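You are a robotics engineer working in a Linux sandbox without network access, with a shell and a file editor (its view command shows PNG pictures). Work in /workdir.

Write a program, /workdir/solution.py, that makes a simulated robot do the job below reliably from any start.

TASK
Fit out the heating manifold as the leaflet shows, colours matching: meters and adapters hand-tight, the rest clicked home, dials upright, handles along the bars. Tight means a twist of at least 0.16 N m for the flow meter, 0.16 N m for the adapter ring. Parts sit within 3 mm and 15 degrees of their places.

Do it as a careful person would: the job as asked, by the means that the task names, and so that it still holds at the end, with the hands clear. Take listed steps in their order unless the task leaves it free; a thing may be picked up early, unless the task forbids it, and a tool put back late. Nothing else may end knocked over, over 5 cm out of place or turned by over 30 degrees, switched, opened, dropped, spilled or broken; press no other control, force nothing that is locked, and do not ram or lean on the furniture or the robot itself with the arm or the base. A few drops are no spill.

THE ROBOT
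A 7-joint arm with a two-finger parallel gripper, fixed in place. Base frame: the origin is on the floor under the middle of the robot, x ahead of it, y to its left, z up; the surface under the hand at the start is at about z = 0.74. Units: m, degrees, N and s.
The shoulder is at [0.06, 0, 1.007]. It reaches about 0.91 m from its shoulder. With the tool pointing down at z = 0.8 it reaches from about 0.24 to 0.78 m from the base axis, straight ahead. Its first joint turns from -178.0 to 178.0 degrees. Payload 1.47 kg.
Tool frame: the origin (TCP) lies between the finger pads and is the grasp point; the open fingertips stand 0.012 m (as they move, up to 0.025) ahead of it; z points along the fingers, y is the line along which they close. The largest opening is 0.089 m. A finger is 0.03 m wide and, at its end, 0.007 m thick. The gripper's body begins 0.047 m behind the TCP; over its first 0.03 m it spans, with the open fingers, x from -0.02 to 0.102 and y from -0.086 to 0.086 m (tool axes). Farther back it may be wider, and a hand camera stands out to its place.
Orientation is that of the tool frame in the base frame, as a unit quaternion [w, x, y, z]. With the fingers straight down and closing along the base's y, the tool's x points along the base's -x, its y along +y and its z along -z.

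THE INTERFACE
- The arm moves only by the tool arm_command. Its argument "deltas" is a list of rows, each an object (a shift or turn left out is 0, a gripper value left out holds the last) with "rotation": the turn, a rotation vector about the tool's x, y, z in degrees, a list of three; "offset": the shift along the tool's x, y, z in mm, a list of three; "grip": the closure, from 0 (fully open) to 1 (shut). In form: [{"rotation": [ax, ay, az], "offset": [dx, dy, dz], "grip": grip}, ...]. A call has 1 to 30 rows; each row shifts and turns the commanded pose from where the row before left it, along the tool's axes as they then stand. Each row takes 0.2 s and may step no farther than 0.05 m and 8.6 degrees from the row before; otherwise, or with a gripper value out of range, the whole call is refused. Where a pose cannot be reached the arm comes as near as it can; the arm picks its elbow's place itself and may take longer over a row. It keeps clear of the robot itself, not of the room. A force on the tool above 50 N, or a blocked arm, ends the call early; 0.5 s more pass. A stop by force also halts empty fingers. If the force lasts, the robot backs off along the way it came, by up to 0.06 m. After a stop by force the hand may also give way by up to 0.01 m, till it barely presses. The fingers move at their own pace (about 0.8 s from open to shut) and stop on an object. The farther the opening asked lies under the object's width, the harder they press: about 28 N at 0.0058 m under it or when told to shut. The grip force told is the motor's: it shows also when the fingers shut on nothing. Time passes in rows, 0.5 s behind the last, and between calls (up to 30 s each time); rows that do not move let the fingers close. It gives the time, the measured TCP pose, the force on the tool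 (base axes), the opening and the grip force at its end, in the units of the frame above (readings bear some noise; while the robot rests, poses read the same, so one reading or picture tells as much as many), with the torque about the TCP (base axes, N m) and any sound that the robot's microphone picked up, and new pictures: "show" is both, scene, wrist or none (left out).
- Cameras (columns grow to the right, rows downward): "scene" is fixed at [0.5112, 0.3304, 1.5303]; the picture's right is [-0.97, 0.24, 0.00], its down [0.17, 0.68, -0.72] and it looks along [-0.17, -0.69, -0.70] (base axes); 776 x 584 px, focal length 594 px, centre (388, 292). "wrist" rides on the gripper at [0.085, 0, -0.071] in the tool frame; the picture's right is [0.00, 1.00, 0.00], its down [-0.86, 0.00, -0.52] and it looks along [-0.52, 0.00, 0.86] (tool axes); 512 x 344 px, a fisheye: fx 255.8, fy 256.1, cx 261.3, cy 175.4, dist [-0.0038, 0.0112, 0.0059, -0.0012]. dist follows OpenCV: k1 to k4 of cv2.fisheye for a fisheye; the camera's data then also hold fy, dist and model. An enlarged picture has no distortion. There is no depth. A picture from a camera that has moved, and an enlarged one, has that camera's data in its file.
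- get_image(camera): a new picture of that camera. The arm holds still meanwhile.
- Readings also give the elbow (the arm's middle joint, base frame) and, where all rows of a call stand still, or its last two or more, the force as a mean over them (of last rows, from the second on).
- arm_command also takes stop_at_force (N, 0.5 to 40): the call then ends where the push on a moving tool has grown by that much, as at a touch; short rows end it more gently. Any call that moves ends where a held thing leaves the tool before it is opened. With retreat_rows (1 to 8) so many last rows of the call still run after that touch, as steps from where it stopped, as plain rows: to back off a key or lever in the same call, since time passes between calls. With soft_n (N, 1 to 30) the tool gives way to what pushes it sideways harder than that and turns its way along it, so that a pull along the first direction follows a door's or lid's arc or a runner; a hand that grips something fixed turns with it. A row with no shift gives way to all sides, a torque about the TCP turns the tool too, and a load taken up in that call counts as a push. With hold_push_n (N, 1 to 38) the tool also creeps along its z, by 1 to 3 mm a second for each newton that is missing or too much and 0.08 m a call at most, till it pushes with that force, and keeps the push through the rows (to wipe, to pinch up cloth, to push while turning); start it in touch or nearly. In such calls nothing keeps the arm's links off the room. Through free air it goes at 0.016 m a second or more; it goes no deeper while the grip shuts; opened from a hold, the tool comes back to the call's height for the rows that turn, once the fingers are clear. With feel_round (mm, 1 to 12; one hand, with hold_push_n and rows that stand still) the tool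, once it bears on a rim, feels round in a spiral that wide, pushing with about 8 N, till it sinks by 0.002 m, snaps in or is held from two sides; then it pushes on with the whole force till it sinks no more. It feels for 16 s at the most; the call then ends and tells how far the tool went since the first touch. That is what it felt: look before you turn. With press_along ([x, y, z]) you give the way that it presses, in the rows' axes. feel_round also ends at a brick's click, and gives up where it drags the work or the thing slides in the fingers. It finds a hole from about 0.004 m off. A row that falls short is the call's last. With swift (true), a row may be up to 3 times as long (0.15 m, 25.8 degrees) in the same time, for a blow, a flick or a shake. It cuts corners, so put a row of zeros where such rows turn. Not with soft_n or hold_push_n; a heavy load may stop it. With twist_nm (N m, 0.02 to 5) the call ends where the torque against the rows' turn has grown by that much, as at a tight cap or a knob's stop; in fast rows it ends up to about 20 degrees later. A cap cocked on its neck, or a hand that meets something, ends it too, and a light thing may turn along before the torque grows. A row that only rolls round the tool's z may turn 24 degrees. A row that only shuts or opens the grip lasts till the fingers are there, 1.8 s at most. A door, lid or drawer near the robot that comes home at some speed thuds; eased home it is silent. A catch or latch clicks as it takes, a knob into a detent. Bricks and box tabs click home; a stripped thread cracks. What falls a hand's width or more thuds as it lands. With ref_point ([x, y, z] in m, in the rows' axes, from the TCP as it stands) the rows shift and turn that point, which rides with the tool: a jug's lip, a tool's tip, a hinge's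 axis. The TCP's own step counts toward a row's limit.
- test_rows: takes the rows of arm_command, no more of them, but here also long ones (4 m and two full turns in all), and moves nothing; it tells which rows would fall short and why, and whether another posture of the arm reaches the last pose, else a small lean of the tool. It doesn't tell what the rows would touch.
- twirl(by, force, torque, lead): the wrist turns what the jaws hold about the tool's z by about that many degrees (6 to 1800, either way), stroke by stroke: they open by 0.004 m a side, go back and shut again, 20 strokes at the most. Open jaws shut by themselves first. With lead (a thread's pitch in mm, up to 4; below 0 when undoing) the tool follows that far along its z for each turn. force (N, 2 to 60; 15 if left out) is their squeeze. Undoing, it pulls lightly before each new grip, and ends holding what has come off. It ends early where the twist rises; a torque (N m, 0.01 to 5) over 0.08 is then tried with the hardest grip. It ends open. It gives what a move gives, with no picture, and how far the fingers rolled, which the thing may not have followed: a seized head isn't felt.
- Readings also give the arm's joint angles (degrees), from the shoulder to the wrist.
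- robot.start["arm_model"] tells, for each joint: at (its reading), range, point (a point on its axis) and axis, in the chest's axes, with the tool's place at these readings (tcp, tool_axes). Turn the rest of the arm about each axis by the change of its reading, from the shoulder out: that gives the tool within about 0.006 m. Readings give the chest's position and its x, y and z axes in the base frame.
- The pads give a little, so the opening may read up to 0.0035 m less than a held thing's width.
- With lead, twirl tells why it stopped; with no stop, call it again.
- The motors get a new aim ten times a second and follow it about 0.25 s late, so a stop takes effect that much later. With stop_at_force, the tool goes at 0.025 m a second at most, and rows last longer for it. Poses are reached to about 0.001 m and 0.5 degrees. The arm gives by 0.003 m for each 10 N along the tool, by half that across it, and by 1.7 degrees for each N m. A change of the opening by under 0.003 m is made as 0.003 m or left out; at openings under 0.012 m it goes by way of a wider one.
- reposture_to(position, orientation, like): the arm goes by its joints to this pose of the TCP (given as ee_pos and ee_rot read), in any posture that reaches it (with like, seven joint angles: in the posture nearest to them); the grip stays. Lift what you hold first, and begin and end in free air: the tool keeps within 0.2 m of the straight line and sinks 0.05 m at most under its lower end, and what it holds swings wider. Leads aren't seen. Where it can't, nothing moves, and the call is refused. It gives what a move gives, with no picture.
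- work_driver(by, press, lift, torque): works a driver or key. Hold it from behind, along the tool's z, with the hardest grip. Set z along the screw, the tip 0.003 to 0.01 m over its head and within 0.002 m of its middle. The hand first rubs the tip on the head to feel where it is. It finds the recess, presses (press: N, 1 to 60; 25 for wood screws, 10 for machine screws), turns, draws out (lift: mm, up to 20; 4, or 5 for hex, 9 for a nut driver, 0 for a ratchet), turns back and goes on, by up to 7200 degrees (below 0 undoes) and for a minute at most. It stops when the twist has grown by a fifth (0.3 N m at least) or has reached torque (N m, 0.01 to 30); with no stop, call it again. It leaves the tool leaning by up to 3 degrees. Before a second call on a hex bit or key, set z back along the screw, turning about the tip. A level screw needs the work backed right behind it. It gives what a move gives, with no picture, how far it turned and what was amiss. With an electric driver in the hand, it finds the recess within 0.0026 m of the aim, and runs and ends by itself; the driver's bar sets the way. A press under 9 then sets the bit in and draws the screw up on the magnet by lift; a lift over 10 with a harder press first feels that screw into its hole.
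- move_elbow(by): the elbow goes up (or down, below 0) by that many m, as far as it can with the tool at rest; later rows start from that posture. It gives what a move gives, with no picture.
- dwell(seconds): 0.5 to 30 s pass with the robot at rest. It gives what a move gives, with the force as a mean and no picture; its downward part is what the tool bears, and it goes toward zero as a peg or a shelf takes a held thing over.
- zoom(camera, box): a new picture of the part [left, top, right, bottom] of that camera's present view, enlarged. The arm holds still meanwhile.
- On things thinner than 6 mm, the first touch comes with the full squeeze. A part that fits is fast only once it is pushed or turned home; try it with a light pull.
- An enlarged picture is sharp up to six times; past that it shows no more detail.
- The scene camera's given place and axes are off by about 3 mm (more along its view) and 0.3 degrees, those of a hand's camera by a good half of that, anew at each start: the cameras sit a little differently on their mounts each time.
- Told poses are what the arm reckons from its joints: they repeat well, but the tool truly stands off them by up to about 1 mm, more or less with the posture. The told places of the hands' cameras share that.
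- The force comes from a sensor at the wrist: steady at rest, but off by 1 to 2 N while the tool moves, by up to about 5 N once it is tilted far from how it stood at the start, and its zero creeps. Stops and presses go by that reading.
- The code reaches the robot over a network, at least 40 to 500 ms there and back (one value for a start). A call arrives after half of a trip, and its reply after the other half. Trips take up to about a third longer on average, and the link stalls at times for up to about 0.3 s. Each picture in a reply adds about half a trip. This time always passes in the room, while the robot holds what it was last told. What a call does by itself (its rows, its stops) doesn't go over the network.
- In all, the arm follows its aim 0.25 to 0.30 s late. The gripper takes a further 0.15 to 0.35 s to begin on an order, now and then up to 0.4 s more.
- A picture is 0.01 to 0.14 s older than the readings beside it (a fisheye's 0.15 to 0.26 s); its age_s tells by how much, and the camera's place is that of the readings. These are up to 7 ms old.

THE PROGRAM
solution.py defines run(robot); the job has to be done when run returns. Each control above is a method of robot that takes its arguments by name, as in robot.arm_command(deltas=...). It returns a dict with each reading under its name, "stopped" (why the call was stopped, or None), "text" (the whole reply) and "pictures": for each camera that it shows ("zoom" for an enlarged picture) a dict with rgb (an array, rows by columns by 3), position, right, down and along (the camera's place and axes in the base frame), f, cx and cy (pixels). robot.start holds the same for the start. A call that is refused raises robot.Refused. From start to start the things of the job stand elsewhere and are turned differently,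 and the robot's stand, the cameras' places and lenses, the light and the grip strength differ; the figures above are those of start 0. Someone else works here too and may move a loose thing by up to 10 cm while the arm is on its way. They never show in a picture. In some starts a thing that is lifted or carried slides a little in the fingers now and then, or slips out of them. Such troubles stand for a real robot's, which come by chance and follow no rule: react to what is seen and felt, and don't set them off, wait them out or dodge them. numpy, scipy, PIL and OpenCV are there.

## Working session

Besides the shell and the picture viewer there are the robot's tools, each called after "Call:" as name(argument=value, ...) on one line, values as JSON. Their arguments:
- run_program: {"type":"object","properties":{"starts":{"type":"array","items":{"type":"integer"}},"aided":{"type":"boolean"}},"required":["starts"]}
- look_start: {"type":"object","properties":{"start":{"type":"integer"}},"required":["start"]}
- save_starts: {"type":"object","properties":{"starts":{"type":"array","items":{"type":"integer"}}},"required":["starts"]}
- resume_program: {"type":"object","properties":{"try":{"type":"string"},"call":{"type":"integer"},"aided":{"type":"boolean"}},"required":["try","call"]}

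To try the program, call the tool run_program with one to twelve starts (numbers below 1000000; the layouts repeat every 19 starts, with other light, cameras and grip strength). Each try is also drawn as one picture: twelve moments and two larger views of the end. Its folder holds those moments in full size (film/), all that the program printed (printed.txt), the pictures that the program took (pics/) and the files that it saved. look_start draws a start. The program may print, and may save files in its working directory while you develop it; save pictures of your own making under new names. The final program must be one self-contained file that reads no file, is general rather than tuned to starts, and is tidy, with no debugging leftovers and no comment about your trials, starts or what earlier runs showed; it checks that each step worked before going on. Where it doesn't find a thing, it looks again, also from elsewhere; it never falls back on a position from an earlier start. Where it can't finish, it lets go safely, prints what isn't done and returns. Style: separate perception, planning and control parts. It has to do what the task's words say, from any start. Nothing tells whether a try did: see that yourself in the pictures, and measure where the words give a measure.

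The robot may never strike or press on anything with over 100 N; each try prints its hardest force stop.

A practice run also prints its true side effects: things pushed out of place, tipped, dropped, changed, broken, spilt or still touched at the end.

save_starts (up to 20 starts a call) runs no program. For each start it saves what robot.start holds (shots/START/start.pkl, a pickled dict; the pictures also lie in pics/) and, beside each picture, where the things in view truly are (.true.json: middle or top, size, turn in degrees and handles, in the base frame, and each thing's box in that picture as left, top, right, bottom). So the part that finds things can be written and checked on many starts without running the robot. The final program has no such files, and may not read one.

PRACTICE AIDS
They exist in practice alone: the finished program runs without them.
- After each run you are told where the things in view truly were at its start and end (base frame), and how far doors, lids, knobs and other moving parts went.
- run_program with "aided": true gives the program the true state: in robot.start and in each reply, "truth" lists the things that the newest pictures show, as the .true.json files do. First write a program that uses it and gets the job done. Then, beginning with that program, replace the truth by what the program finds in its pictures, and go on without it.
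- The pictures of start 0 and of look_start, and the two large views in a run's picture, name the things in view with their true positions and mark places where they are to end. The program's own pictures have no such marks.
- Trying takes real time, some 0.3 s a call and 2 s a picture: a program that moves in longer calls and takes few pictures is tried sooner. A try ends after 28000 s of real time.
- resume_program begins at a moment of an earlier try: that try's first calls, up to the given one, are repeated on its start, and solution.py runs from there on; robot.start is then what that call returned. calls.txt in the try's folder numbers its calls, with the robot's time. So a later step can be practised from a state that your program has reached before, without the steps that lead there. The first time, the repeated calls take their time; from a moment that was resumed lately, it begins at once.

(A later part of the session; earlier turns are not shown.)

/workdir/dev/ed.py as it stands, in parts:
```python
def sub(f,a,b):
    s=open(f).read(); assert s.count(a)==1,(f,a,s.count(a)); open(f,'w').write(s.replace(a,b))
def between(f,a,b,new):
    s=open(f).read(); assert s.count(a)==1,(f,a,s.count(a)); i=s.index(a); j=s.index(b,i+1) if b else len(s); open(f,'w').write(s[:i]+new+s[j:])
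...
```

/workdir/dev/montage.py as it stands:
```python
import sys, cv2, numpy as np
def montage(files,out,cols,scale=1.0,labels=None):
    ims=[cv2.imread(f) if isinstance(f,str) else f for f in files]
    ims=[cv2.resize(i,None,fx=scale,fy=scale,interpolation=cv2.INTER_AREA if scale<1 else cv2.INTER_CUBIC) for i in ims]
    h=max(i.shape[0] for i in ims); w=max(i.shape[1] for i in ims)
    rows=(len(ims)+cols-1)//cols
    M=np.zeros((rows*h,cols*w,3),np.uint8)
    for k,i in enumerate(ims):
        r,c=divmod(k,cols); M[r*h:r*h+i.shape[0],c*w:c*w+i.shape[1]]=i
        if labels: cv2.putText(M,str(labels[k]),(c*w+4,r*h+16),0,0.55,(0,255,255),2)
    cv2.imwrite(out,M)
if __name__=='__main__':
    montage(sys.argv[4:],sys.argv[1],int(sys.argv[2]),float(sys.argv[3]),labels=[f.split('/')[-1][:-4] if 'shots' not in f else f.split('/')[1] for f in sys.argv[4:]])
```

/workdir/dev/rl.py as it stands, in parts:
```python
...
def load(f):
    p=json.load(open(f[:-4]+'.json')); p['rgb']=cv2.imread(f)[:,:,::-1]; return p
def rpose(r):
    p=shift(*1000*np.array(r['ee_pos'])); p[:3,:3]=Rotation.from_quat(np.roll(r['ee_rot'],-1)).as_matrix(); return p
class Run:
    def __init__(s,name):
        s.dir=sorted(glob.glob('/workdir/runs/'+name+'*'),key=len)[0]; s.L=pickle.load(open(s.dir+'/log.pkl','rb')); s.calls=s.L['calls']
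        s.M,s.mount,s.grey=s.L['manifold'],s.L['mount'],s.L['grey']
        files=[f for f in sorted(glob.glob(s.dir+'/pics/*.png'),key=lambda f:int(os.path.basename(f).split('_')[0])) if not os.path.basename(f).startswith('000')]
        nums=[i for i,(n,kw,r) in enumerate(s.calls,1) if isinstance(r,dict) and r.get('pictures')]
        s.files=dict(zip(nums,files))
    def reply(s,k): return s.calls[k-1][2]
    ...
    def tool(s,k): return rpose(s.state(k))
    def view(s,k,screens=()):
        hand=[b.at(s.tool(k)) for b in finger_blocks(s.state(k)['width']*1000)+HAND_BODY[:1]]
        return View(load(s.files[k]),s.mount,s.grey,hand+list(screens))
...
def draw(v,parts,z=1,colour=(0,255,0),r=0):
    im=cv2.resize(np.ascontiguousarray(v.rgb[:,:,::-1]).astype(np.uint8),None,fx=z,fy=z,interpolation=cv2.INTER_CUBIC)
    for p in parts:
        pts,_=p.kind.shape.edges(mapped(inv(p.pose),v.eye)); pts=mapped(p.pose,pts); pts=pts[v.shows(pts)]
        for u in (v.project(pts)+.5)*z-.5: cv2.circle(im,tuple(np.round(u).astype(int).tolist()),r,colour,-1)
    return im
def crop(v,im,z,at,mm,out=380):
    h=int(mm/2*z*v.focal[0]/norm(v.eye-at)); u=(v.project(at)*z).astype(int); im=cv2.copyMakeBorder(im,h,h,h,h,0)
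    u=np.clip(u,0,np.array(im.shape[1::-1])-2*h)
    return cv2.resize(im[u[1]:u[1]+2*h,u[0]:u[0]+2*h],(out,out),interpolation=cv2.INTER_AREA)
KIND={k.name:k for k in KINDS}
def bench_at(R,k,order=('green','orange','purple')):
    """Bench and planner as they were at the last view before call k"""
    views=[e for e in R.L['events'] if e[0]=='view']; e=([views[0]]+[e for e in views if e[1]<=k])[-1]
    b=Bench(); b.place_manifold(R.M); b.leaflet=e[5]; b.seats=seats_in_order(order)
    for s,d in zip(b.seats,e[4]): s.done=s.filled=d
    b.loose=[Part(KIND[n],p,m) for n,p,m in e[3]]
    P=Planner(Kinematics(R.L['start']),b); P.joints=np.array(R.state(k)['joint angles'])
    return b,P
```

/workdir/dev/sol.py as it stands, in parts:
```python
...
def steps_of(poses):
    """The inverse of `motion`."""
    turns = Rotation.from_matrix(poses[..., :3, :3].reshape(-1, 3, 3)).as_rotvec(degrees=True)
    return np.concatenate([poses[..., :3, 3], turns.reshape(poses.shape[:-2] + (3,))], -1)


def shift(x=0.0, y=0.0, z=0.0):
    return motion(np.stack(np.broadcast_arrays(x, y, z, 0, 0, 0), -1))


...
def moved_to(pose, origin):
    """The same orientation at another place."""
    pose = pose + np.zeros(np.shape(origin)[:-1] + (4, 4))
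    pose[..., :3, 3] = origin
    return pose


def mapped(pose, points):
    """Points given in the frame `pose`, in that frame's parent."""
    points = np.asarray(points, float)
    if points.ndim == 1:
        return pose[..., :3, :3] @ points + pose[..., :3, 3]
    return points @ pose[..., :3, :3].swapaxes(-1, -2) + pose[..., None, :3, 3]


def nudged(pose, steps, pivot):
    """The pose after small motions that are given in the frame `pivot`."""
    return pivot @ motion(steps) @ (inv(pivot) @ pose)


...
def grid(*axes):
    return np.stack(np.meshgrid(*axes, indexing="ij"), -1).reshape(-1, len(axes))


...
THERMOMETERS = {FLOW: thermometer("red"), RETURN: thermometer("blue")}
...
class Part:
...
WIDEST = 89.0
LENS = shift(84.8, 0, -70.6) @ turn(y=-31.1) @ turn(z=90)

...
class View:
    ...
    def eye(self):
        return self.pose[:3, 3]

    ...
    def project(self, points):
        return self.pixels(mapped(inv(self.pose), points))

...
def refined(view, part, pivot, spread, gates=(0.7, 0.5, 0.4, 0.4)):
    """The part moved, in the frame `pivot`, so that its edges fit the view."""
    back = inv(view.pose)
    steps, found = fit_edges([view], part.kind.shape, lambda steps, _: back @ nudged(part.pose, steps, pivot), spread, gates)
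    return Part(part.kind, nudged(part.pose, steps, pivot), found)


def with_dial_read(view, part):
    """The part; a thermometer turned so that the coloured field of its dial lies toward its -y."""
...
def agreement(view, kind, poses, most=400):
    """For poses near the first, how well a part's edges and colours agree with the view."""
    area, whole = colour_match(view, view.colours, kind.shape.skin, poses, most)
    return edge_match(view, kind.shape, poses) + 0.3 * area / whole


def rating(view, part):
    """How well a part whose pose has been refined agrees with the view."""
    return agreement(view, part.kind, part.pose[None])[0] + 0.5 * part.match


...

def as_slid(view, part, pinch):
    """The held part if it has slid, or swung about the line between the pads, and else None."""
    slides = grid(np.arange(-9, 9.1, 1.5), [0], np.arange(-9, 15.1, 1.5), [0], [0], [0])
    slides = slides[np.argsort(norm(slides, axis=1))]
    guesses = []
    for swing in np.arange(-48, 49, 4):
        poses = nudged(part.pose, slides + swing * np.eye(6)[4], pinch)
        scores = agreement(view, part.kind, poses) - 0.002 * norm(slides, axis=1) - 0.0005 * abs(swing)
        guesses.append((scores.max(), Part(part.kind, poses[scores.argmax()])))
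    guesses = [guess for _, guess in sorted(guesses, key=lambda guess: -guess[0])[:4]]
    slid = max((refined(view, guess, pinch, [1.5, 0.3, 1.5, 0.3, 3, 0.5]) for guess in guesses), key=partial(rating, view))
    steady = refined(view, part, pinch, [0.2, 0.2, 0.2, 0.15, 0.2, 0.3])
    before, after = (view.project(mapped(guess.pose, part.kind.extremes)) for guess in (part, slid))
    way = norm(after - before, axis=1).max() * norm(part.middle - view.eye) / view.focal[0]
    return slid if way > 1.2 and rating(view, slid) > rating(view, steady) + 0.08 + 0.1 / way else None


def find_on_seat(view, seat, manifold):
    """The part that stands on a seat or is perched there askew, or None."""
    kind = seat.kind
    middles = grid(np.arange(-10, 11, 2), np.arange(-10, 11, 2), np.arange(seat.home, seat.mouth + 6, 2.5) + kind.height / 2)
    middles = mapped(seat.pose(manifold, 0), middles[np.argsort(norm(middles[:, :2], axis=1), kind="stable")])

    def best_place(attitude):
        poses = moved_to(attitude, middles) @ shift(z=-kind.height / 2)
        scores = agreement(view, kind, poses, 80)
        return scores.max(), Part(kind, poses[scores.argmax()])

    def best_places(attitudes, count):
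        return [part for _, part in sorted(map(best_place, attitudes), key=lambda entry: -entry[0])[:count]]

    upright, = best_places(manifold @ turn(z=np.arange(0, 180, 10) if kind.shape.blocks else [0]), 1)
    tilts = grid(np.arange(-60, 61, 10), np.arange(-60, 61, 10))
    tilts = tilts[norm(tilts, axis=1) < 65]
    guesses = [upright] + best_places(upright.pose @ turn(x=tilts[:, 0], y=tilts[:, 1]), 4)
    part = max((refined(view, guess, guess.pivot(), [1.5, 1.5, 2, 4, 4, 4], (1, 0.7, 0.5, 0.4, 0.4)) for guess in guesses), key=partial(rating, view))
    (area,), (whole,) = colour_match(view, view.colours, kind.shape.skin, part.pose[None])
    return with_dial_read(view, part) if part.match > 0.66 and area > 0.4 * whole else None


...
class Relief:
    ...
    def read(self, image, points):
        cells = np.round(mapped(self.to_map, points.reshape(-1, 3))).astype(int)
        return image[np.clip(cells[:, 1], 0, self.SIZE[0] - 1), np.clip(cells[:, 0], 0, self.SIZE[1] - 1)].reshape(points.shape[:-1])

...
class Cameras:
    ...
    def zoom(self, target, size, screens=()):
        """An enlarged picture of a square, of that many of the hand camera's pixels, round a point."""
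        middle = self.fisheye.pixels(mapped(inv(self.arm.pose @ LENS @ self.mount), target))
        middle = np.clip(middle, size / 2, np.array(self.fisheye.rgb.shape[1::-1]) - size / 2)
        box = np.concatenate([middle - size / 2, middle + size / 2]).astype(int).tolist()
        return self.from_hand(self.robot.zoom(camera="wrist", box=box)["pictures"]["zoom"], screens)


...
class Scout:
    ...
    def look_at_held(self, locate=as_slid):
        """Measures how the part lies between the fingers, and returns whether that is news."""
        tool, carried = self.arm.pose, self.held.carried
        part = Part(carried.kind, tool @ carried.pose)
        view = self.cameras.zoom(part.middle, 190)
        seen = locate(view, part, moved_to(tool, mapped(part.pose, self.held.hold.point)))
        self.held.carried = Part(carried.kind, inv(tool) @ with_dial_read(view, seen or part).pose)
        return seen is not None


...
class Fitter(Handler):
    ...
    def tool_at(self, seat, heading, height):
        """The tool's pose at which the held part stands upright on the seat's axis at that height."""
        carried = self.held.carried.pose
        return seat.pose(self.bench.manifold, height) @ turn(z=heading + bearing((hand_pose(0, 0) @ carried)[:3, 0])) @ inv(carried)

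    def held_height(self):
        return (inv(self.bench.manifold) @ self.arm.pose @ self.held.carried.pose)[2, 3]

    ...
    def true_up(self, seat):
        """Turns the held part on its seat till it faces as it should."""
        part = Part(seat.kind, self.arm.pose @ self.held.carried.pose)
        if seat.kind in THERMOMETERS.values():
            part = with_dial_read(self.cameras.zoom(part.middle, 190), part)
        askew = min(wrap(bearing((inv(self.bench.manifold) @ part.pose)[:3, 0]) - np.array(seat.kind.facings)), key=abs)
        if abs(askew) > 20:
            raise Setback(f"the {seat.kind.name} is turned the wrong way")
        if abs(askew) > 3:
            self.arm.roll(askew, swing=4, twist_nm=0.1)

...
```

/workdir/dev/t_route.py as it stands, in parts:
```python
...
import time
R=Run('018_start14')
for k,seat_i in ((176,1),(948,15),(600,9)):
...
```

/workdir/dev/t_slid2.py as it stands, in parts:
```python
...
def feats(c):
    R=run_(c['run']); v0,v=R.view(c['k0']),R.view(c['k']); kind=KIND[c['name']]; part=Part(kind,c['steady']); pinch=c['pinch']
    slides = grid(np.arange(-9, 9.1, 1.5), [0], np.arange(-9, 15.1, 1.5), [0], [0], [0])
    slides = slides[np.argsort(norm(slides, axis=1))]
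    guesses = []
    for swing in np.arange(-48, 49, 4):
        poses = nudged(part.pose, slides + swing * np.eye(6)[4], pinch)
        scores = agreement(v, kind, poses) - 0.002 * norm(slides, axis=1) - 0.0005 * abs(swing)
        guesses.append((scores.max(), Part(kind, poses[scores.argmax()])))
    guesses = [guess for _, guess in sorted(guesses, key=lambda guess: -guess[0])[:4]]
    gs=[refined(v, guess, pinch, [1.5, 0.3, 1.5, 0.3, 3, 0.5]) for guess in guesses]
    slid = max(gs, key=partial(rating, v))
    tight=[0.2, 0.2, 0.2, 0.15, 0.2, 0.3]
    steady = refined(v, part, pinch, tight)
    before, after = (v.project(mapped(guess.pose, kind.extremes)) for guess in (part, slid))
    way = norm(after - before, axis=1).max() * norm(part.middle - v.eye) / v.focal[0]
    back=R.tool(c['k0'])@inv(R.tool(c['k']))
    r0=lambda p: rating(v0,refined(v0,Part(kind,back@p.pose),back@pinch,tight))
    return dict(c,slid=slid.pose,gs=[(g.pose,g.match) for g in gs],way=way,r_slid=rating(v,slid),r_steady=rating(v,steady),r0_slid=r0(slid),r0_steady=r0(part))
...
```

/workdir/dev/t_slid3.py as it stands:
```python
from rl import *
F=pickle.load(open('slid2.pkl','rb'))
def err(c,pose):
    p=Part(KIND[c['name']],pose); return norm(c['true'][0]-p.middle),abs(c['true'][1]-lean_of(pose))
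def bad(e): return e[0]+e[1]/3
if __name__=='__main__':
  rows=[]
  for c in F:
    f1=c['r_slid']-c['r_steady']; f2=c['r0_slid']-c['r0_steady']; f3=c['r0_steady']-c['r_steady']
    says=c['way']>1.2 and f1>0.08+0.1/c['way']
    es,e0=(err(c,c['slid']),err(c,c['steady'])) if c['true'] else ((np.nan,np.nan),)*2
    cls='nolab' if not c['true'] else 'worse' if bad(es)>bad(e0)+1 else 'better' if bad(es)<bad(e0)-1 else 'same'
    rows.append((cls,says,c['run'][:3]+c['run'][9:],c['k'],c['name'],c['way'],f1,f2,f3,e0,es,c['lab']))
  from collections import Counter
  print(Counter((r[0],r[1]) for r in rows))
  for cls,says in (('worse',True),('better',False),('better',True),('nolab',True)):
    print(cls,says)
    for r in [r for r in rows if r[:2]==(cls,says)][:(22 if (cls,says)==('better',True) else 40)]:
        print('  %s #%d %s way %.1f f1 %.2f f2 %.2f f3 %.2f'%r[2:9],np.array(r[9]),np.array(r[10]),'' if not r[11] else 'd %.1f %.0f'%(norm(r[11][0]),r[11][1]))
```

View /workdir/view/m.png

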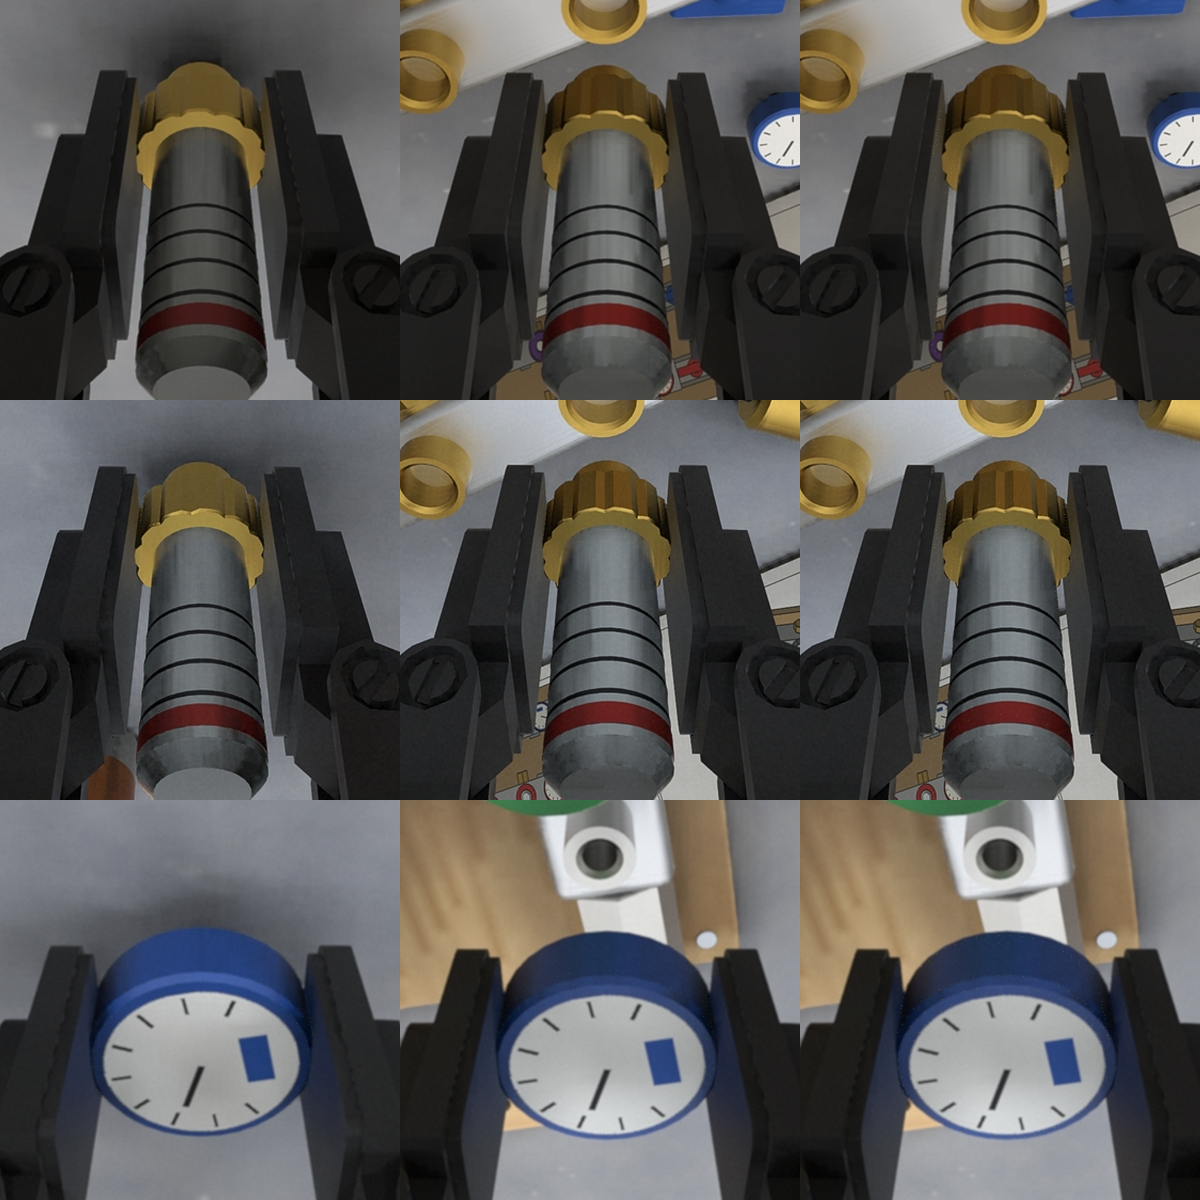

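```bash
cd /workdir/dev; export OMP_NUM_THREADS=1; python3 - <<'E'
from rl import *
np.set_printoptions(precision=2)
for n,ks in (('018_start14',(84,88)),('021_start38',(149,153)),('022_start50',(884,888,1044,1048))):
    R=Run(n)
    for k in ks:
        k=max(j for j in R.files if j<=k)
        v=R.view(k); print(n,k,R.calls[k-1][1]['box'],steps_of(inv(R.tool(k)@LENS)@v.told),R.calls[k-2][0],len(R.calls[k-2][1].get('deltas',[])),R.reply(k)['pictures']['zoom'].get('age_s'))
R=Run('022_start50'); d=[]
for k in R.files:
    if R.calls[k-1][0]=='zoom': d.append(steps_of(inv(R.tool(k)@LENS)@R.view(k).told)[:3])
d=np.array(d); print(np.median(d,0),d.std(0),np.percentile(norm(d-np.median(d,0),axis=1),[50,90,99]))
print(R.reply(888).keys(), R.reply(888)['pictures']['zoom'].keys())
E
```

```text
018_start14 83 [166, 154, 356, 344] [-0.68 -0.49  0.04 -0.09  0.14 -0.1 ] arm_command 1 0.232
018_start14 88 [165, 154, 355, 344] [ 0.52  0.13  0.53  0.01  0.   -0.08] arm_command 2 0.207
021_start38 149 [166, 154, 356, 344] [-0.77 -0.26 -0.23 -0.    0.07 -0.05] arm_command 1 0.17
021_start38 153 [165, 154, 355, 344] [ 0.7  -0.41  0.02  0.03 -0.01 -0.  ] arm_command 2 0.169
022_start50 884 [164, 126, 354, 316] [-0.26 -0.95  0.02 -0.03 -0.06 -0.05] arm_command 1 0.193
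022_start50 888 [164, 125, 354, 315] [ 0.6  -0.18  0.16  0.03  0.04  0.03] arm_command 2 0.188
022_start50 1044 [164, 126, 354, 316] [-0.63 -0.   -0.05 -0.04  0.03 -0.02] arm_command 1 0.174
022_start50 1048 [163, 126, 353, 316] [ 0.4  -0.34 -0.03 -0.08  0.12 -0.05] arm_command 2 0.172
[-0.12 -0.22 -0.04] [0.34 0.34 0.24] [0.5  0.75 0.91]
dict_keys(['stopped', '2.29 times; it has an f, cx and cy of its own', 'truth', 'pictures']) dict_keys(['position', 'right', 'down', 'along', 'f', 'cx', 'cy', 'age_s'])
```

```bash
cd /workdir/dev; export OMP_NUM_THREADS=1; python3 - <<'E'
from rl import *
np.set_printoptions(precision=2)
def told(p):
    t=np.eye(4); t[:3,:3]=Rotation.from_matrix(np.array([p['right'],p['down'],p['along']],float).T).as_matrix(); t[:3,3]=1000*np.array(p['position']); return t
for n in ('022_start50','022_start51','022_start55','022_start58','018_start14'):
    R=Run(n); S=R.L['start']; d=[]; nxt=[]
    for k in R.files:
        if R.calls[k-1][0]=='zoom':
            t=told(R.reply(k)['pictures']['zoom']); d.append(steps_of(inv(R.tool(k))@t@inv(LENS)))
    d=np.array(d); print(n,'start',steps_of(inv(rpose(S))@told(S['pictures']['wrist'])@inv(LENS)),'mean',d.mean(0),'sd',d.std(0))
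R=Run('022_start50')
for k in range(876,892):
    n,kw,r=R.calls[k-1]
    if n=='zoom': print(k,'zoom',(told(r['pictures']['zoom'])@inv(LENS))[:3,3])
    else: print(k,len(kw['deltas']),np.array(kw['deltas'][0]['offset']),1000*np.array(r['ee_pos']),r['joint angles'])
E
```

```text
022_start50 start [ 0.63  0.36  0.32 -0.06 -0.06 -0.03] mean [ 0.19 -0.05  0.02  0.02 -0.05 -0.05] sd [0.37 0.35 0.22 0.06 0.05 0.05]
022_start51 start [ 0.36 -0.33  0.05  0.04 -0.03  0.05] mean [ 0.05 -0.08 -0.02 -0.02 -0.05  0.05] sd [0.29 0.33 0.23 0.06 0.06 0.05]
022_start55 start [-0.17 -0.27  0.14  0.05  0.03  0.  ] mean [ 0.37 -0.    0.05 -0.01 -0.05  0.01] sd [0.33 0.33 0.23 0.07 0.06 0.07]
022_start58 start [-0.13 -0.36  0.1  -0.01 -0.09  0.02] mean [ 0.21  0.24  0.05 -0.   -0.02 -0.06] sd [0.38 0.38 0.26 0.07 0.06 0.05]
018_start14 start [-0.01  0.2   0.08  0.02 -0.01 -0.08] mean [ 0.41  0.1   0.12  0.03 -0.06 -0.1 ] sd [0.26 0.31 0.19 0.06 0.05 0.05]
876 12 [ -6.9  -31.81   6.54] [458.  354.  864.5] [13.5, 21.0, 30.6, 110.8, -13.2, 51.5, -39.3]Traceback (most recent call last):
  File "<stdin>", line 15, in <module>
KeyError: 'deltas'
```

```bash
cd /workdir/dev; export OMP_NUM_THREADS=1; python3 - <<'E'
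from rl import *
np.set_printoptions(precision=2)
def told(p):
    t=np.eye(4); t[:3,:3]=Rotation.from_matrix(np.array([p['right'],p['down'],p['along']],float).T).as_matrix(); t[:3,3]=1000*np.array(p['position']); return t
R=Run('022_start50')
for k in range(878,900):
    n,kw,r=R.calls[k-1]
    if n=='zoom': print(k,'zoom',(told(r['pictures']['zoom'])@inv(LENS))[:3,3])
    elif 'deltas' in kw: print(k,len(kw['deltas']),np.array(kw['deltas'][0]['offset']),1000*np.array(r['ee_pos']),r['joint angles'])
# before / zoom / after when the next call is a grip only
rows=[]
for n in ('022_start50','022_start51','022_start55'):
  R=Run(n)
  for k in R.files:
    if k+1<len(R.calls) and R.calls[k-1][0]=='zoom' and R.calls[k][0]=='zoom':
        a,b=[(told(R.reply(j)['pictures']['zoom'])@inv(LENS))[:3,3] for j in (k,k+1)]; rows.append(a-b)
print(np.array(rows))
E
```

```text
878 2 [-2.27  0.32  1.  ] [458.6 351.4 863.8] [41.8, 18.3, -0.4, 111.1, 0.0, 50.6, -48.4]
879 zoom [458.15 351.84 863.81]
880 2 [ 0.82 -0.   -0.  ] [457.8 352.4 863.6] [41.9, 18.4, -0.3, 111.0, -0.1, 50.7, -48.3]
881 2 [-0.18  0.8   0.52] [459.2 352.6 862.7] [41.5, 18.6, -0.2, 111.0, 0.5, 50.3, -49.4]
882 20 [-0.04 -0.02  3.98] [459.  352.2 783.5] [41.6, 26.8, 0.0, 113.7, -0.7, 39.5, -48.0]
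883 1 [0. 0. 0.] [459.  352.3 783.4] [41.6, 26.8, 0.0, 113.7, -0.7, 39.5, -48.0]
884 zoom [458.66 353.06 782.93]
885 3 [ -0.08   0.08 -14.08] [459.1 351.6 811.5] [41.3, 23.5, 0.2, 113.3, -0.8, 43.2, -48.0]
886 26 [-10.53  -4.53  -0.03] [546.7 184.1 888.7] [50.2, 16.7, -32.0, 112.1, 11.4, 54.2, 113.1]
887 2 [ 0.17 -0.41 -0.21] [546.9 183.9 888.6] [49.9, 16.7, -31.9, 112.1, 11.9, 54.3, 112.5]
888 zoom [546.23 183.91 888.32]
889 zoom [546.23 183.91 888.32]
890 2 [ 5.17 -0.89  0.76] [547.8 177.8 887.6] [50.3, 17.8, -32.2, 110.8, 8.9, 55.9, 111.9]
891 7 [-0.26  0.12  3.69] [546.6 179.2 861.7] [49.9, 19.6, -31.2, 113.2, 10.4, 51.4, 111.2]
892 11 [-0.01 -0.03  1.49] [546.2 179.5 854.9] [49.4, 20.3, -30.8, 113.4, 11.1, 50.6, 110.7]
893 5 [0. 0. 0.] [547.5 183.9 843.9] [49.2, 21.1, -30.0, 114.4, 11.9, 47.9, 110.6]
894 5 [0. 0. 0.] [547.5 183.9 843.9] [49.2, 21.2, -30.0, 114.3, 11.9, 48.0, 110.6]
895 zoom [547.17 184.   843.75]
896 5 [0. 0. 0.] [547.4 183.8 842.9] [49.0, 21.2, -29.9, 114.5, 12.1, 47.7, 110.5]
897 5 [0. 0. 0.] [547.4 184.1 841.6] [49.0, 21.2, -29.8, 114.7, 12.3, 47.2, 110.4]
898 5 [0. 0. 0.] [547.3 183.6 837.2] [48.8, 21.4, -29.5, 115.4, 12.7, 46.0, 109.9]
899 5 [0. 0. 0.] [547.3 183.6 837.2] [48.8, 21.4, -29.5, 115.3, 12.6, 46.2, 110.1]
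[[ 0.    0.01 -0.  ]
 [ 0.    0.    0.  ]
 [ 0.01 -0.    0.12]
 [ 0.    0.   -0.  ]
 [-0.09 -0.01  0.09]
 [-0.1  -0.01  0.11]
 [ 0.   -0.1   0.  ]
 [ 0.01 -0.    0.01]
 [-0.11 -0.01  0.01]
 [-0.   -0.    0.01]
 [-0.    0.   -0.  ]
 [-0.11  0.   -0.21]
 [ 0.    0.1  -0.  ]
 [ 0.01  0.   -0.  ]
 [-0.    0.    0.  ]
 [ 0.    0.    0.1 ]
 [-0.01  0.   -0.  ]
 [-0.12  0.1  -0.22]
 [-0.12 -0.02 -0.06]
 [-0.    0.01 -0.11]
 [ 0.    0.   -0.01]
 [ 0.01  0.11 -0.01]
 [ 0.    0.    0.1 ]
 [-0.02  0.09 -0.01]
 [ 0.01  0.01  0.01]
 [-0.11  0.   -0.08]
 [-0.01  0.   -0.1 ]
 [ 0.01 -0.   -0.01]
 [-0.01  0.   -0.1 ]
 [ 0.    0.    0.1 ]
 [ 0.12  0.09  0.1 ]
 [-0.15  0.1  -0.28]
 [-0.1  -0.    0.01]
 [-0.08  0.    0.2 ]
 [ 0.    0.    0.  ]
 [ 0.01  0.02  0.2 ]
 [ 0.1  -0.29 -0.74]
 [ 0.   -0.01  0.01]
 [ 0.12  0.01  0.18]
 [-0.01  0.01  0.01]
 [ 0.02  0.    0.22]
 [ 0.01  0.    0.01]
 [ 0.    0.1  -0.01]
 [-0.   -0.   -0.  ]
 [ 0.12  0.01  0.19]
 [ 0.02  0.    0.1 ]
 [-0.11 -0.   -0.09]
 [-0.08  0.11  0.11]
 [ 0.02 -0.1  -0.01]
 [ 0.    0.1   0.  ]
 [ 0.11  0.01  0.21]]
```

```bash
cd /workdir/dev; export OMP_NUM_THREADS=1; python3 - <<'E'
import re
s=open('t_slid2.py').read()
s=s.replace("part=Part(kind,c['steady']); pinch=c['pinch']",
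"""lens=LENS@shift(-0.2,0,0)
    t0,t=v0.told@inv(LENS)@shift(-0.25,0,0),v.told@inv(LENS)@shift(-0.25,0,0)
    ref=refined(v0,Part(kind,c['ref']),R.tool(c['k0']),[0.01]*6); carried=inv(t0)@c['ref']
    hold=mapped(inv(c['steady']),c['pinch'][:3,3]); c=dict(c,steady=t@carried); part=Part(kind,c['steady']); pinch=moved_to(t,mapped(part.pose,hold)); c['pinch']=pinch""")
s=s.replace("back=R.tool(c['k0'])@inv(R.tool(c['k']))","back=t0@inv(t)")
open('t_slid2.py','w').write(s)
E
time python3 t_slid2.py; sed -i "s/for cls,says in ((.*/for cls,says in (('worse',True),('better',False),('nolab',True)):/" t_slid3.py; python3 t_slid3.py | cut -c1-170 | grep -v "^  01936"
```

```text
Counter({('same', np.False_): 230, ('worse', np.False_): 92, ('nolab', np.False_): 86, ('better', np.True_): 79, ('same', np.True_): 14, ('nolab', np.True_): 12, ('worse'
worse True
  0185 #820 red handle way 5.0 f1 0.11 f2 -0.00 f3 0.03 [0.5 0.8] [ 2.3 16.7] d 0.5 -1
  01925 #1102 red handle way 5.5 f1 0.67 f2 -0.48 f3 0.67 [3.5 0.7] [ 1.5 12.5] d 3.8 2
  02148 #55 red handle way 3.5 f1 0.13 f2 -0.11 f3 0.17 [0.8 0. ] [ 0.4 10.5] d 0.5 -0
  02250 #713 air vent way 24.3 f1 0.40 f2 -0.88 f3 1.15 [34.1  1.2] [20.7 44.5] d 34.2 1
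  02258 #694 purple actuator way 13.5 f1 0.41 f2 -0.69 f3 1.02 [32.6  0.5] [39.2 19.8] d 32.7 1
  02259 #951 red handle way 13.9 f1 0.10 f2 -0.07 f3 0.05 [1.1 0.1] [ 4.3 32.6] d 0.4 -0
  02260 #900 red handle way 5.3 f1 0.53 f2 -0.72 f3 0.48 [2.6 0. ] [1.4 8.4] d 2.8 0
  02260 #904 red handle way 5.4 f1 0.69 f2 -0.70 f3 0.66 [2.2 0.2] [1.9 8.1] d 2.8 -0
better False
  0180 #51 flow meter way 2.6 f1 0.10 f2 0.06 f3 0.08 [1.9 2.9] [1.1 0.4] d 1.3 0
  0181 #1624 red thermometer way 1.9 f1 0.01 f2 -0.02 f3 0.03 [1.5 4.9] [1.8 0.5] d 0.5 -0
  01925 #345 locking collar way 9.1 f1 0.01 f2 -0.02 f3 0.01 [  1.4 179.7] [  2.1 151.1] d 0.4 -0
  01925 #369 locking collar way 10.4 f1 0.00 f2 -0.06 f3 0.04 [  1.6 179.8] [  2.8 146.6] d 0.6 -0
  02142 #119 flow meter way 1.2 f1 0.11 f2 -0.14 f3 0.19 [1.5 3.6] [0.6 0.1] d 1.7 4
nolab True
  01811 #966 blue handle way 17.3 f1 0.37 f2 -0.23 f3 0.24 [nan nan] [nan nan] 
  01811 #970 blue handle way 18.9 f1 0.32 f2 -0.25 f3 0.21 [nan nan] [nan nan] 
  0185 #895 blue handle way 3.2 f1 0.16 f2 -0.46 f3 0.26 [nan nan] [nan nan] 
  0185 #898 blue handle way 3.0 f1 0.12 f2 -0.42 f3 0.21 [nan nan] [nan nan] 
  0185 #916 blue handle way 3.4 f1 0.20 f2 -0.10 f3 0.14 [nan nan] [nan nan] 
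  01925 #1148 blue handle way 3.2 f1 0.27 f2 0.02 f3 0.17 [nan nan] [nan nan] 
  01925 #1151 blue handle way 1.4 f1 0.19 f2 0.02 f3 0.12 [nan nan] [nan nan] 
  02139 #1355 blue handle way 3.4 f1 0.18 f2 -0.23 f3 0.18 [nan nan] [nan nan] 
  02142 #1236 blue handle way 2.2 f1 0.45 f2 -0.18 f3 0.35 [nan nan] [nan nan] 
  02145 #1256 blue handle way 10.8 f1 0.18 f2 0.05 f3 0.13 [nan nan] [nan nan] 
  02149 #1067 blue handle way 14.0 f1 0.17 f2 0.10 f3 0.12 [nan nan] [nan nan] 
real	2m22.245s
user	4m32.666s
sys	0m6.550s
```

```bash
cd /workdir/dev; export OMP_NUM_THREADS=1; cat > t_slid4.py <<'E'
from rl import *
F=pickle.load(open('slid2.pkl','rb')); ims=[]
for a in sys.argv[1:]:
    n,k=a.split(':'); c=[c for c in F if c['run']==n and c['k']==int(k)][0]; R=Run(n); kind=KIND[c['name']]
    v0,v=R.view(c['k0']),R.view(c['k']); p0,p=Part(kind,c['ref']),Part(kind,c['steady'])
    print(a,'slid',steps_of(inv(c['pinch'])@c['slid']@inv(c['steady'])@c['pinch']))
    ims+=[crop(v0,draw(v0,[p0],2,r=1),2,p0.middle,75,220),crop(v,draw(v,[p],2,r=1),2,p.middle,75,220),crop(v,draw(v,[Part(kind,c['slid'])],2,(0,255,255),1),2,p.middle,75,220)]
cv2.imwrite('/workdir/view/m.png',np.vstack([np.hstack(ims[i:i+6]) for i in range(0,len(ims),6)]))
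E
python3 t_slid4.py 018_start11:966 018_start5:895 018_start5:916 019_start25:1148 021_start39:1355 021_start42:1236 021_start45:1256 022_start60:900
```

```text
018_start11:966 slid [ 6.   0.1  8.  -0.1 19.9  0.1]
018_start5:895 slid [ 0.1  0.   3.4 -0.   0.2 -0. ]
018_start5:916 slid [-3.1 -0.2  6.4  0.  -4.5 -0.1]
019_start25:1148 slid [ -4.8  -0.1   6.    0.  -12.2  -0.2]
021_start39:1355 slid [ 0.1 -0.   3.1 -0.   2.2 -0.1]
021_start42:1236 slid [-1.2  0.2  2.9  0.   2.5 -0.2]
021_start45:1256 slid [ 7.4  0.1 -2.9  0.  19.1 -0. ]
022_start60:900 slid [ 1.8 -0.   3.6 -0.   8.5  0.1]
```

View /workdir/view/m.png

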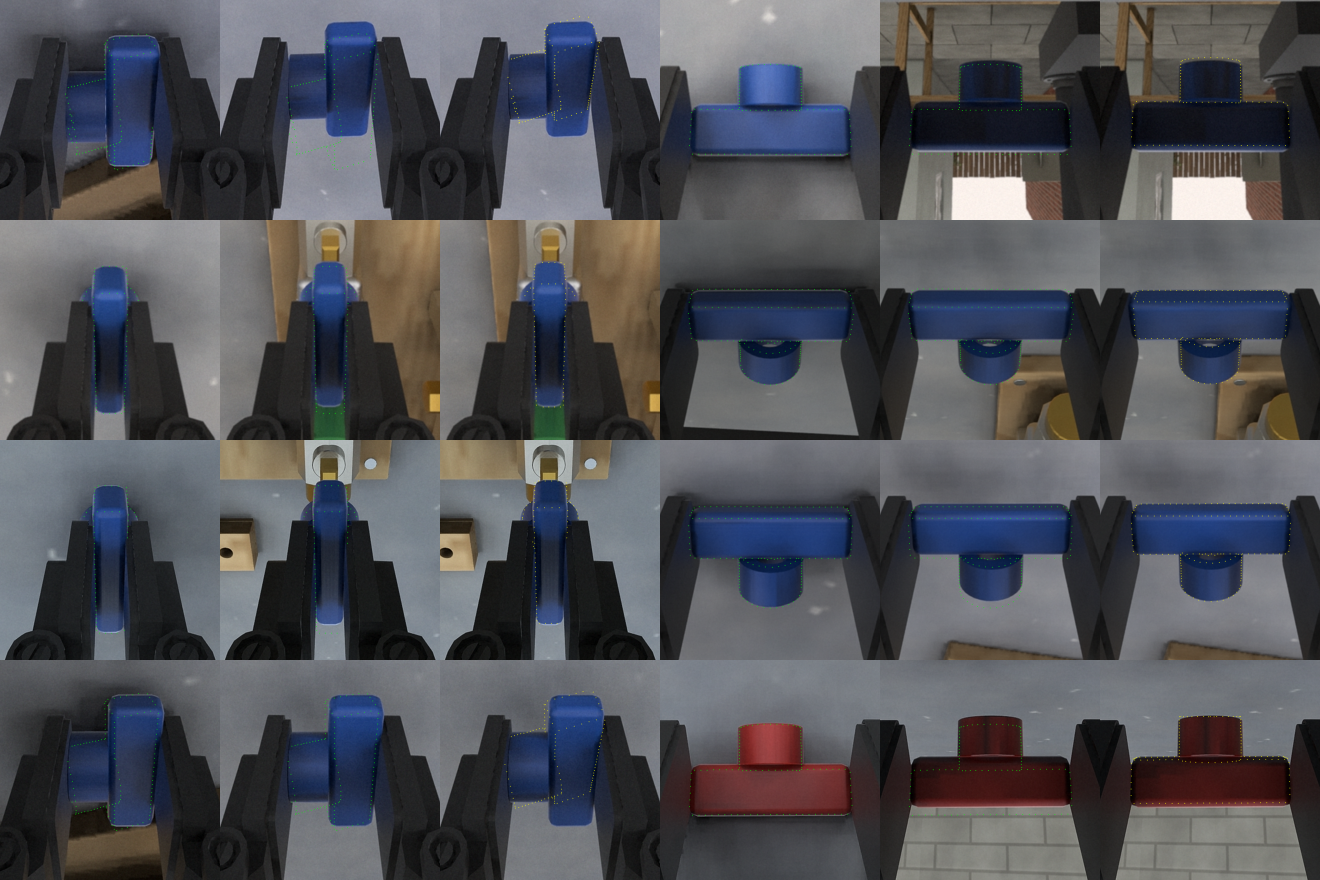

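```bash
cd /workdir/dev; export OMP_NUM_THREADS=1; cp -r ../src ../src_v4; python3 - <<'E'
from ed import *
between(C,'def as_slid(view, part, pinch):','def find_on_seat(','''def as_slid(view, part, pinch):
    """The held part if it has slid, or swung about the line between the pads, and else None."""
    def merit(guess):
        return rating(view, guess) - 0.007 * norm(steps_of(inv(part.pose) @ guess.pose)[3:])

    slides = grid(np.arange(-9, 9.1, 1.5), [0], np.arange(-9, 15.1, 1.5), [0], [0], [0])
    slides = slides[np.argsort(norm(slides, axis=1))]
    guesses = []
    for swing in np.arange(-48, 49, 4):
        poses = nudged(part.pose, slides + swing * np.eye(6)[4], pinch)
        scores = agreement(view, part.kind, poses) - 0.002 * norm(slides, axis=1) - 0.0005 * abs(swing)
        guesses.append((scores.max() + (swing == 0), Part(part.kind, poses[scores.argmax()])))
    guesses = [guess for _, guess in sorted(guesses, key=lambda guess: -guess[0])[:5]]
    slid = max((refined(view, guess, pinch, [1.5, 0.3, 1.5, 0.3, 3, 0.5]) for guess in guesses), key=merit)
    steady = refined(view, part, pinch, [0.2, 0.2, 0.2, 0.15, 0.2, 0.3])
    before, after = (view.project(mapped(guess.pose, part.kind.extremes)) for guess in (part, slid))
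    way = norm(after - before, axis=1).max() * norm(part.middle - view.eye) / view.focal[0]
    return slid if way > 1.2 and merit(slid) > merit(steady) + 0.08 + 0.1 / way else None


''')
sub(B,"LENS = shift(84.8, 0, -70.6)","LENS = shift(85, 0, -70.6)")
sub(F,'''        tool, carried = self.arm.pose, self.held.carried
        part = Part(carried.kind, tool @ carried.pose)
        view = self.cameras.zoom(part.middle, 190)
''','''        carried = self.held.carried
        view = self.cameras.zoom(mapped(self.arm.pose, carried.middle), 190)
        tool = view.told @ inv(LENS)
        part = Part(carried.kind, tool @ carried.pose)
''')
sub(F,'''        part = Part(seat.kind, self.arm.pose @ self.held.carried.pose)
        if seat.kind in THERMOMETERS.values():
            part = with_dial_read(self.cameras.zoom(part.middle, 190), part)
''','''        part = Part(seat.kind, self.arm.pose @ self.held.carried.pose)
        if seat.kind in THERMOMETERS.values():
            part = with_dial_read(self.cameras.zoom(part.middle, 190), part)
''')
E
cat ed.py; python3 -c "import build"; cat > t_slid5.py <<'E'
from rl import *
from multiprocessing import Pool
from functools import lru_cache
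from collections import Counter
from t_slid3 import err,bad,F
@lru_cache(maxsize=1)
def run_(n): return Run(n)
def one(c):
    r=as_slid(run_(c['run']).view(c['k']),Part(KIND[c['name']],c['steady']),c['pinch']); return r and r.pose
with Pool(2) as p: S=p.map(one,F,20)
cnt=Counter()
for c,s in zip(F,S):
    if '36' in c['run']: continue
    old=c['way']>1.2 and c['r_slid']-c['r_steady']>0.08+0.1/c['way']
    st=lambda q:steps_of(inv(c['pinch'])@q@inv(c['steady'])@c['pinch'])
    if not c['true']:
        if s is not None or old: print('nolab',c['run'],c['k'],st(c['slid']) if old else None,st(s) if s is not None else None)
        continue
    e0=err(c,c['steady']); e1=err(c,c['slid']) if old else e0; e2=err(c,s) if s is not None else e0
    cnt['old',bad(e1)>3.5]+=1; cnt['new',bad(e2)>3.5]+=1
    if abs(bad(e1)-bad(e2))>0.8 or bad(e2)>bad(e0)+1: print(c['run'],c['k'],c['name'],np.array(e0),np.array(e1),np.array(e2))
print(cnt)
E
time python3 t_slid5.py
```

```text
def sub(f,a,b):
    s=open(f).read(); assert s.count(a)==1,(f,a,s.count(a)); open(f,'w').write(s.replace(a,b))
def between(f,a,b,new):
    s=open(f).read(); assert s.count(a)==1,(f,a,s.count(a)); i=s.index(a); j=s.index(b,i+1) if b else len(s); open(f,'w').write(s[:i]+new+s[j:])
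A,B,C,D,E,F=['/workdir/src/'+n+'.py' for n in('a_geometry','b_models','c_perception','d_planning','e_control','f_job')]
nolab 018_start11 966 [ 6.   0.1  8.  -0.1 19.9  0.1] [ 4.7 -0.   9.1 -0.  -0.9  0.3]
nolab 018_start11 970 [ 6.   0.1  9.  -0.  22.5  0. ] [ 3.3  0.2 10.3 -0.1 15.1 -0.2]
018_start5 195 flow meter [1.1 3.4] [0.9 1. ] [1.1 3.4]
018_start5 820 red handle [0.5 0.8] [ 2.3 16.7] [0.5 0.8]
nolab 018_start5 895 [ 0.1  0.   3.4 -0.   0.2 -0. ] [ 0.1  0.   3.4 -0.   0.2 -0. ]
nolab 018_start5 898 [ 0.7  0.1  2.7  0.  -0.3 -0. ] [ 0.7  0.1  2.7  0.  -0.3 -0. ]
nolab 018_start5 916 [-3.1 -0.2  6.4  0.  -4.5 -0.1] [-3.1 -0.2  6.4  0.  -4.5 -0.1]
019_start18 981 red handle [ 3.5 16.4] [ 1.6 17. ] [ 3.5 16.4]
019_start23 157 flow meter [27.4  0.7] [12.9 11.3] [14.2  0.7]
019_start23 1076 red handle [ 4.7 16.6] [ 4.8 18.8] [ 4.7 16.6]
019_start25 398 locking collar [  1.4 179.7] [  6.6 153.8] [  1.4 179.7]
019_start25 430 locking collar [  2.  179.5] [  3.  150.3] [  2.  179.5]
019_start25 458 locking collar [  2.2 179.8] [  3.9 149.8] [  2.2 179.8]
019_start25 1102 red handle [3.5 0.7] [ 1.5 12.5] [2.2 3.3]
019_start25 1106 red handle [3.3 0.2] [1.5 2.7] [0.8 0.3]
nolab 019_start25 1148 [ -4.8  -0.1   6.    0.  -12.2  -0.2] [ -4.8  -0.1   6.    0.  -12.2  -0.2]
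nolab 019_start25 1151 [-2.9  0.2  3.3  0.  -4.8 -0.2] [-2.9  0.2  3.3  0.  -4.8 -0.2]
nolab 021_start39 1355 [ 0.1 -0.   3.1 -0.   2.2 -0.1] [ 0.1 -0.   3.1 -0.   2.2 -0.1]
021_start40 964 air vent [28.5 10.4] [14.2  9.6] [13.8  8. ]
nolab 021_start42 1236 [-1.2  0.2  2.9  0.   2.5 -0.2] [-1.2  0.2  2.9  0.   2.5 -0.2]
nolab 021_start45 1256 [ 7.4  0.1 -2.9  0.  19.1 -0. ] None
021_start47 266 flow meter [25.3  0.2] [11.8 11.3] [12.3  4.9]
021_start47 270 flow meter [25.9  0.4] [12. 11.] [12.3  4.5]
021_start48 55 red handle [0.8 0. ] [ 0.4 10.5] [0.8 0. ]
021_start48 880 orange actuator [30.6  0.4] [15.1 18.3] [16.4  9.1]
021_start48 944 purple actuator [28.1 17.8] [13.8 16.5] [11.8 15.6]
021_start48 948 purple actuator [28.1 17.8] [11.8  6.1] [11.6 15.4]
nolab 021_start49 1067 [ 9.  -0.  -2.8 -0.  23.6 -0. ] None
022_start50 713 air vent [34.1  1.2] [20.7 44.5] [24.7  1.1]
022_start51 246 flow meter [21.6 29.8] [5.1 0.7] [9.1 3.9]
022_start51 249 flow meter [21.6 41.3] [5.4 0.2] [9.  7.3]
022_start52 222 flow meter [1.6 4.2] [1.  0.1] [1.6 4.2]
022_start58 694 purple actuator [32.6  0.5] [39.2 19.8] [15.6  0.4]
022_start59 951 red handle [1.1 0.1] [ 4.3 32.6] [1.1 0.1]
022_start60 900 red handle [2.6 0. ] [1.4 8.4] [1.5 4.4]
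022_start60 904 red handle [2.2 0.2] [1.9 8.1] [1.7 3.9]
Counter({('new', np.False_): 347, ('old', np.False_): 341, ('old', np.True_): 45, ('new', np.True_): 39})
real	2m1.514s
user	3m51.165s
sys	0m3.514s
```

```bash
cd /workdir/dev; export OMP_NUM_THREADS=1; cat t_fall.py | cut -c1-260; for r in ../runs/018* ../runs/019* ../runs/021* ../runs/022*; do echo -n "$(basename $r): $(head -1 $r/printed.txt | cut -c1-30) | "; grep "SETBACK" $r/log.txt | sed 's/ call [0-9]*//; s/SETBACK //' | tail -6 | sort | uniq -c | sort -rn | head -1 | cut -c1-90; done | grep -v "done 17/17"
```

```text
# benchmark on parts that lie in odd ways: t_fall.py [make] [kind words]
from rl import *
from multiprocessing import Pool
def make():
    cases=[]
    for d in sorted(glob.glob('/workdir/runs/0*')):
        if not os.path.exists(d+'/log.pkl'): continue
        name=os.path.basename(d)
        try: R=Run(name); views=[e for e in R.L['events'] if e[0]=='view' and len(e)>=7]
        except Exception: continue
        if not views or R.M is None: continue
        first=[(t['name'],np.array(t['centre'])*1000) for e in views[:6] for t in R.truth(e[1])]; spots=[]
        for e in views[6:]:
            if e[1] not in R.files: continue
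            v=None
            for t in R.truth(e[1]):
                n=t['name'].replace(' valve',''); p=np.array(t['centre'])*1000; q=R.local(p)
                if n not in KIND or not -5<q[2]<50 or any(a==t['name'] and norm(p-b)<3 for a,b in first): continue
                wood=min(w.distance(q*[1,1,0]+[0,0,3]) for w in WOODWORK)<22
                if not wood and min(abs(t['tilt']-l) for l in KIND[n].rests[:KIND[n].usual if n[-6:]=='handle' or n in('flow meter','air vent') else 1])<4: continue
                s=[s for s in spots if s[0]==n and norm(s[1]-p)<3]
                if s and s[0][2]>=4: continue
                if v is None: b,_=bench_at(R,e[1]); v=R.view(e[1],b.screens())
                if not(v.contains(v.project(p),40) and v.shows(p+np.array([[0,0,8],[8,0,8],[-8,0,8],[0,8,8],[0,-8,8]])).mean()>0.7): continue
                if s: s[0][2]+=1
                else: spots.append([n,p,1])
                cases.append((name,e[1],n,p,t['tilt'],wood))
    pickle.dump(cases,open('/workdir/dev/fall.pkl','wb')); print(len(cases))
def test(job):
    name,cases=job; R=Run(name); out=[]; memo={}
    for _,k,n,p,tilt,wood in cases:
        if k not in memo:
            b,_=bench_at(R,k); v=R.view(k,b.screens()); memo={k:PartFinder(v,R.M).parts()}
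        near=[(f,s) for f,s in memo[k] if norm(f.middle-p)<30]
        f=min(near,key=lambda e:norm(e[0].middle-p)+50*(e[0].kind.name!=n),default=(None,))[0]
        ok=f is not None and f.kind.name==n and norm(f.middle-p)<6.5 and abs(lean_of(f.pose)-tilt)<14
        out.append(((name[1:3]+'_'+name[9:],n,tuple(np.round(R.local(p)/3).astype(int)*3),tilt),k,ok,f and (f.kind.name==n,norm(f.middle-p),lean_of(f.pose),f.match)))
    return out
if __name__=='__main__':
    if 'make' in sys.argv: make(); sys.exit()
    cases=[c for c in pickle.load(open('/workdir/dev/fall.pkl','rb')) if len(sys.argv)<2 or any(w in c[2] for w in sys.argv[1:])]
    jobs=[(n,[c for c in cases if c[0]==n]) for n in sorted({c[0] for c in cases})]
    res=[r for rs in Pool(2).map(test,jobs,1) for r in rs]; groups={}
    for key,k,ok,f in res: groups.setdefault(key,[]).append((k,ok,f))
    for key,g in groups.items():
        if not all(ok and f[3]>0.36 for _,ok,f in g):
            print(key[0],key[1][:14],list(map(int,key[2])),'t',key[3],' | '.join('#%d %s'%(k,'-' if f is None else ('' if ok else 'X ' if f[0] else 'KIND ')+'%.0f/%.0f m%.2f'%f[1:]) for k,ok,f in g))
    print('ok',sum(r[2] for r in res),'sure',sum(r[2] and r[3][3]>0.36 for r in res),'of',len(res),'groups',len(groups))
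018_start1: done 16/17, setbacks 13, cpu 9 |       3 no locking collar is to be seen
018_start10: done 16/17, setbacks 11, cpu 7 |       4 the green actuator is not where it was
018_start17: done 0/17, setbacks 0, cpu 5 s |       1 the arm does not get there
019_start21: done 16/17, setbacks 23, cpu 8 |       6 the red handle does not come to stand
019_start24: done 15/17, setbacks 6, cpu 42 |       3 the held thing left the tool (practice)
019_start25: done 16/17, setbacks 24, cpu 3 |       6 there is no way to grasp the locking collar
019_start27: done 15/17, setbacks 15, cpu 6 |       6 there is no way to grasp the adapter ring
019_start29: done 0/0, setbacks 0, cpu 17 s |       1 the manifold is not to be seen
019_start36: done 14/17, setbacks 57, cpu 1 |       4 the red handle does not come to stand
021_start38: done 13/17, setbacks 13, cpu 6 |       3 the held thing left the tool (practice)
021_start39: done 14/17, setbacks 38, cpu 7 |       6 there is no way to grasp the red thermometer
021_start41: done 16/17, setbacks 10, cpu 4 |       3 the held thing left the tool (practice)
021_start44:  |       6 there is no way to grasp the red thermometer
021_start45: done 16/17, setbacks 23, cpu 4 |       6 there is no way to grasp the locking collar
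021_start46: done 15/17, setbacks 12, cpu 4 |       4 the held thing left the tool (practice)
021_start47: done 14/17, setbacks 9, cpu 57 |       2 no purple actuator is to be seen
022_start57: done 16/17, setbacks 17, cpu 2 |       6 there is no way to grasp the blue handle
```

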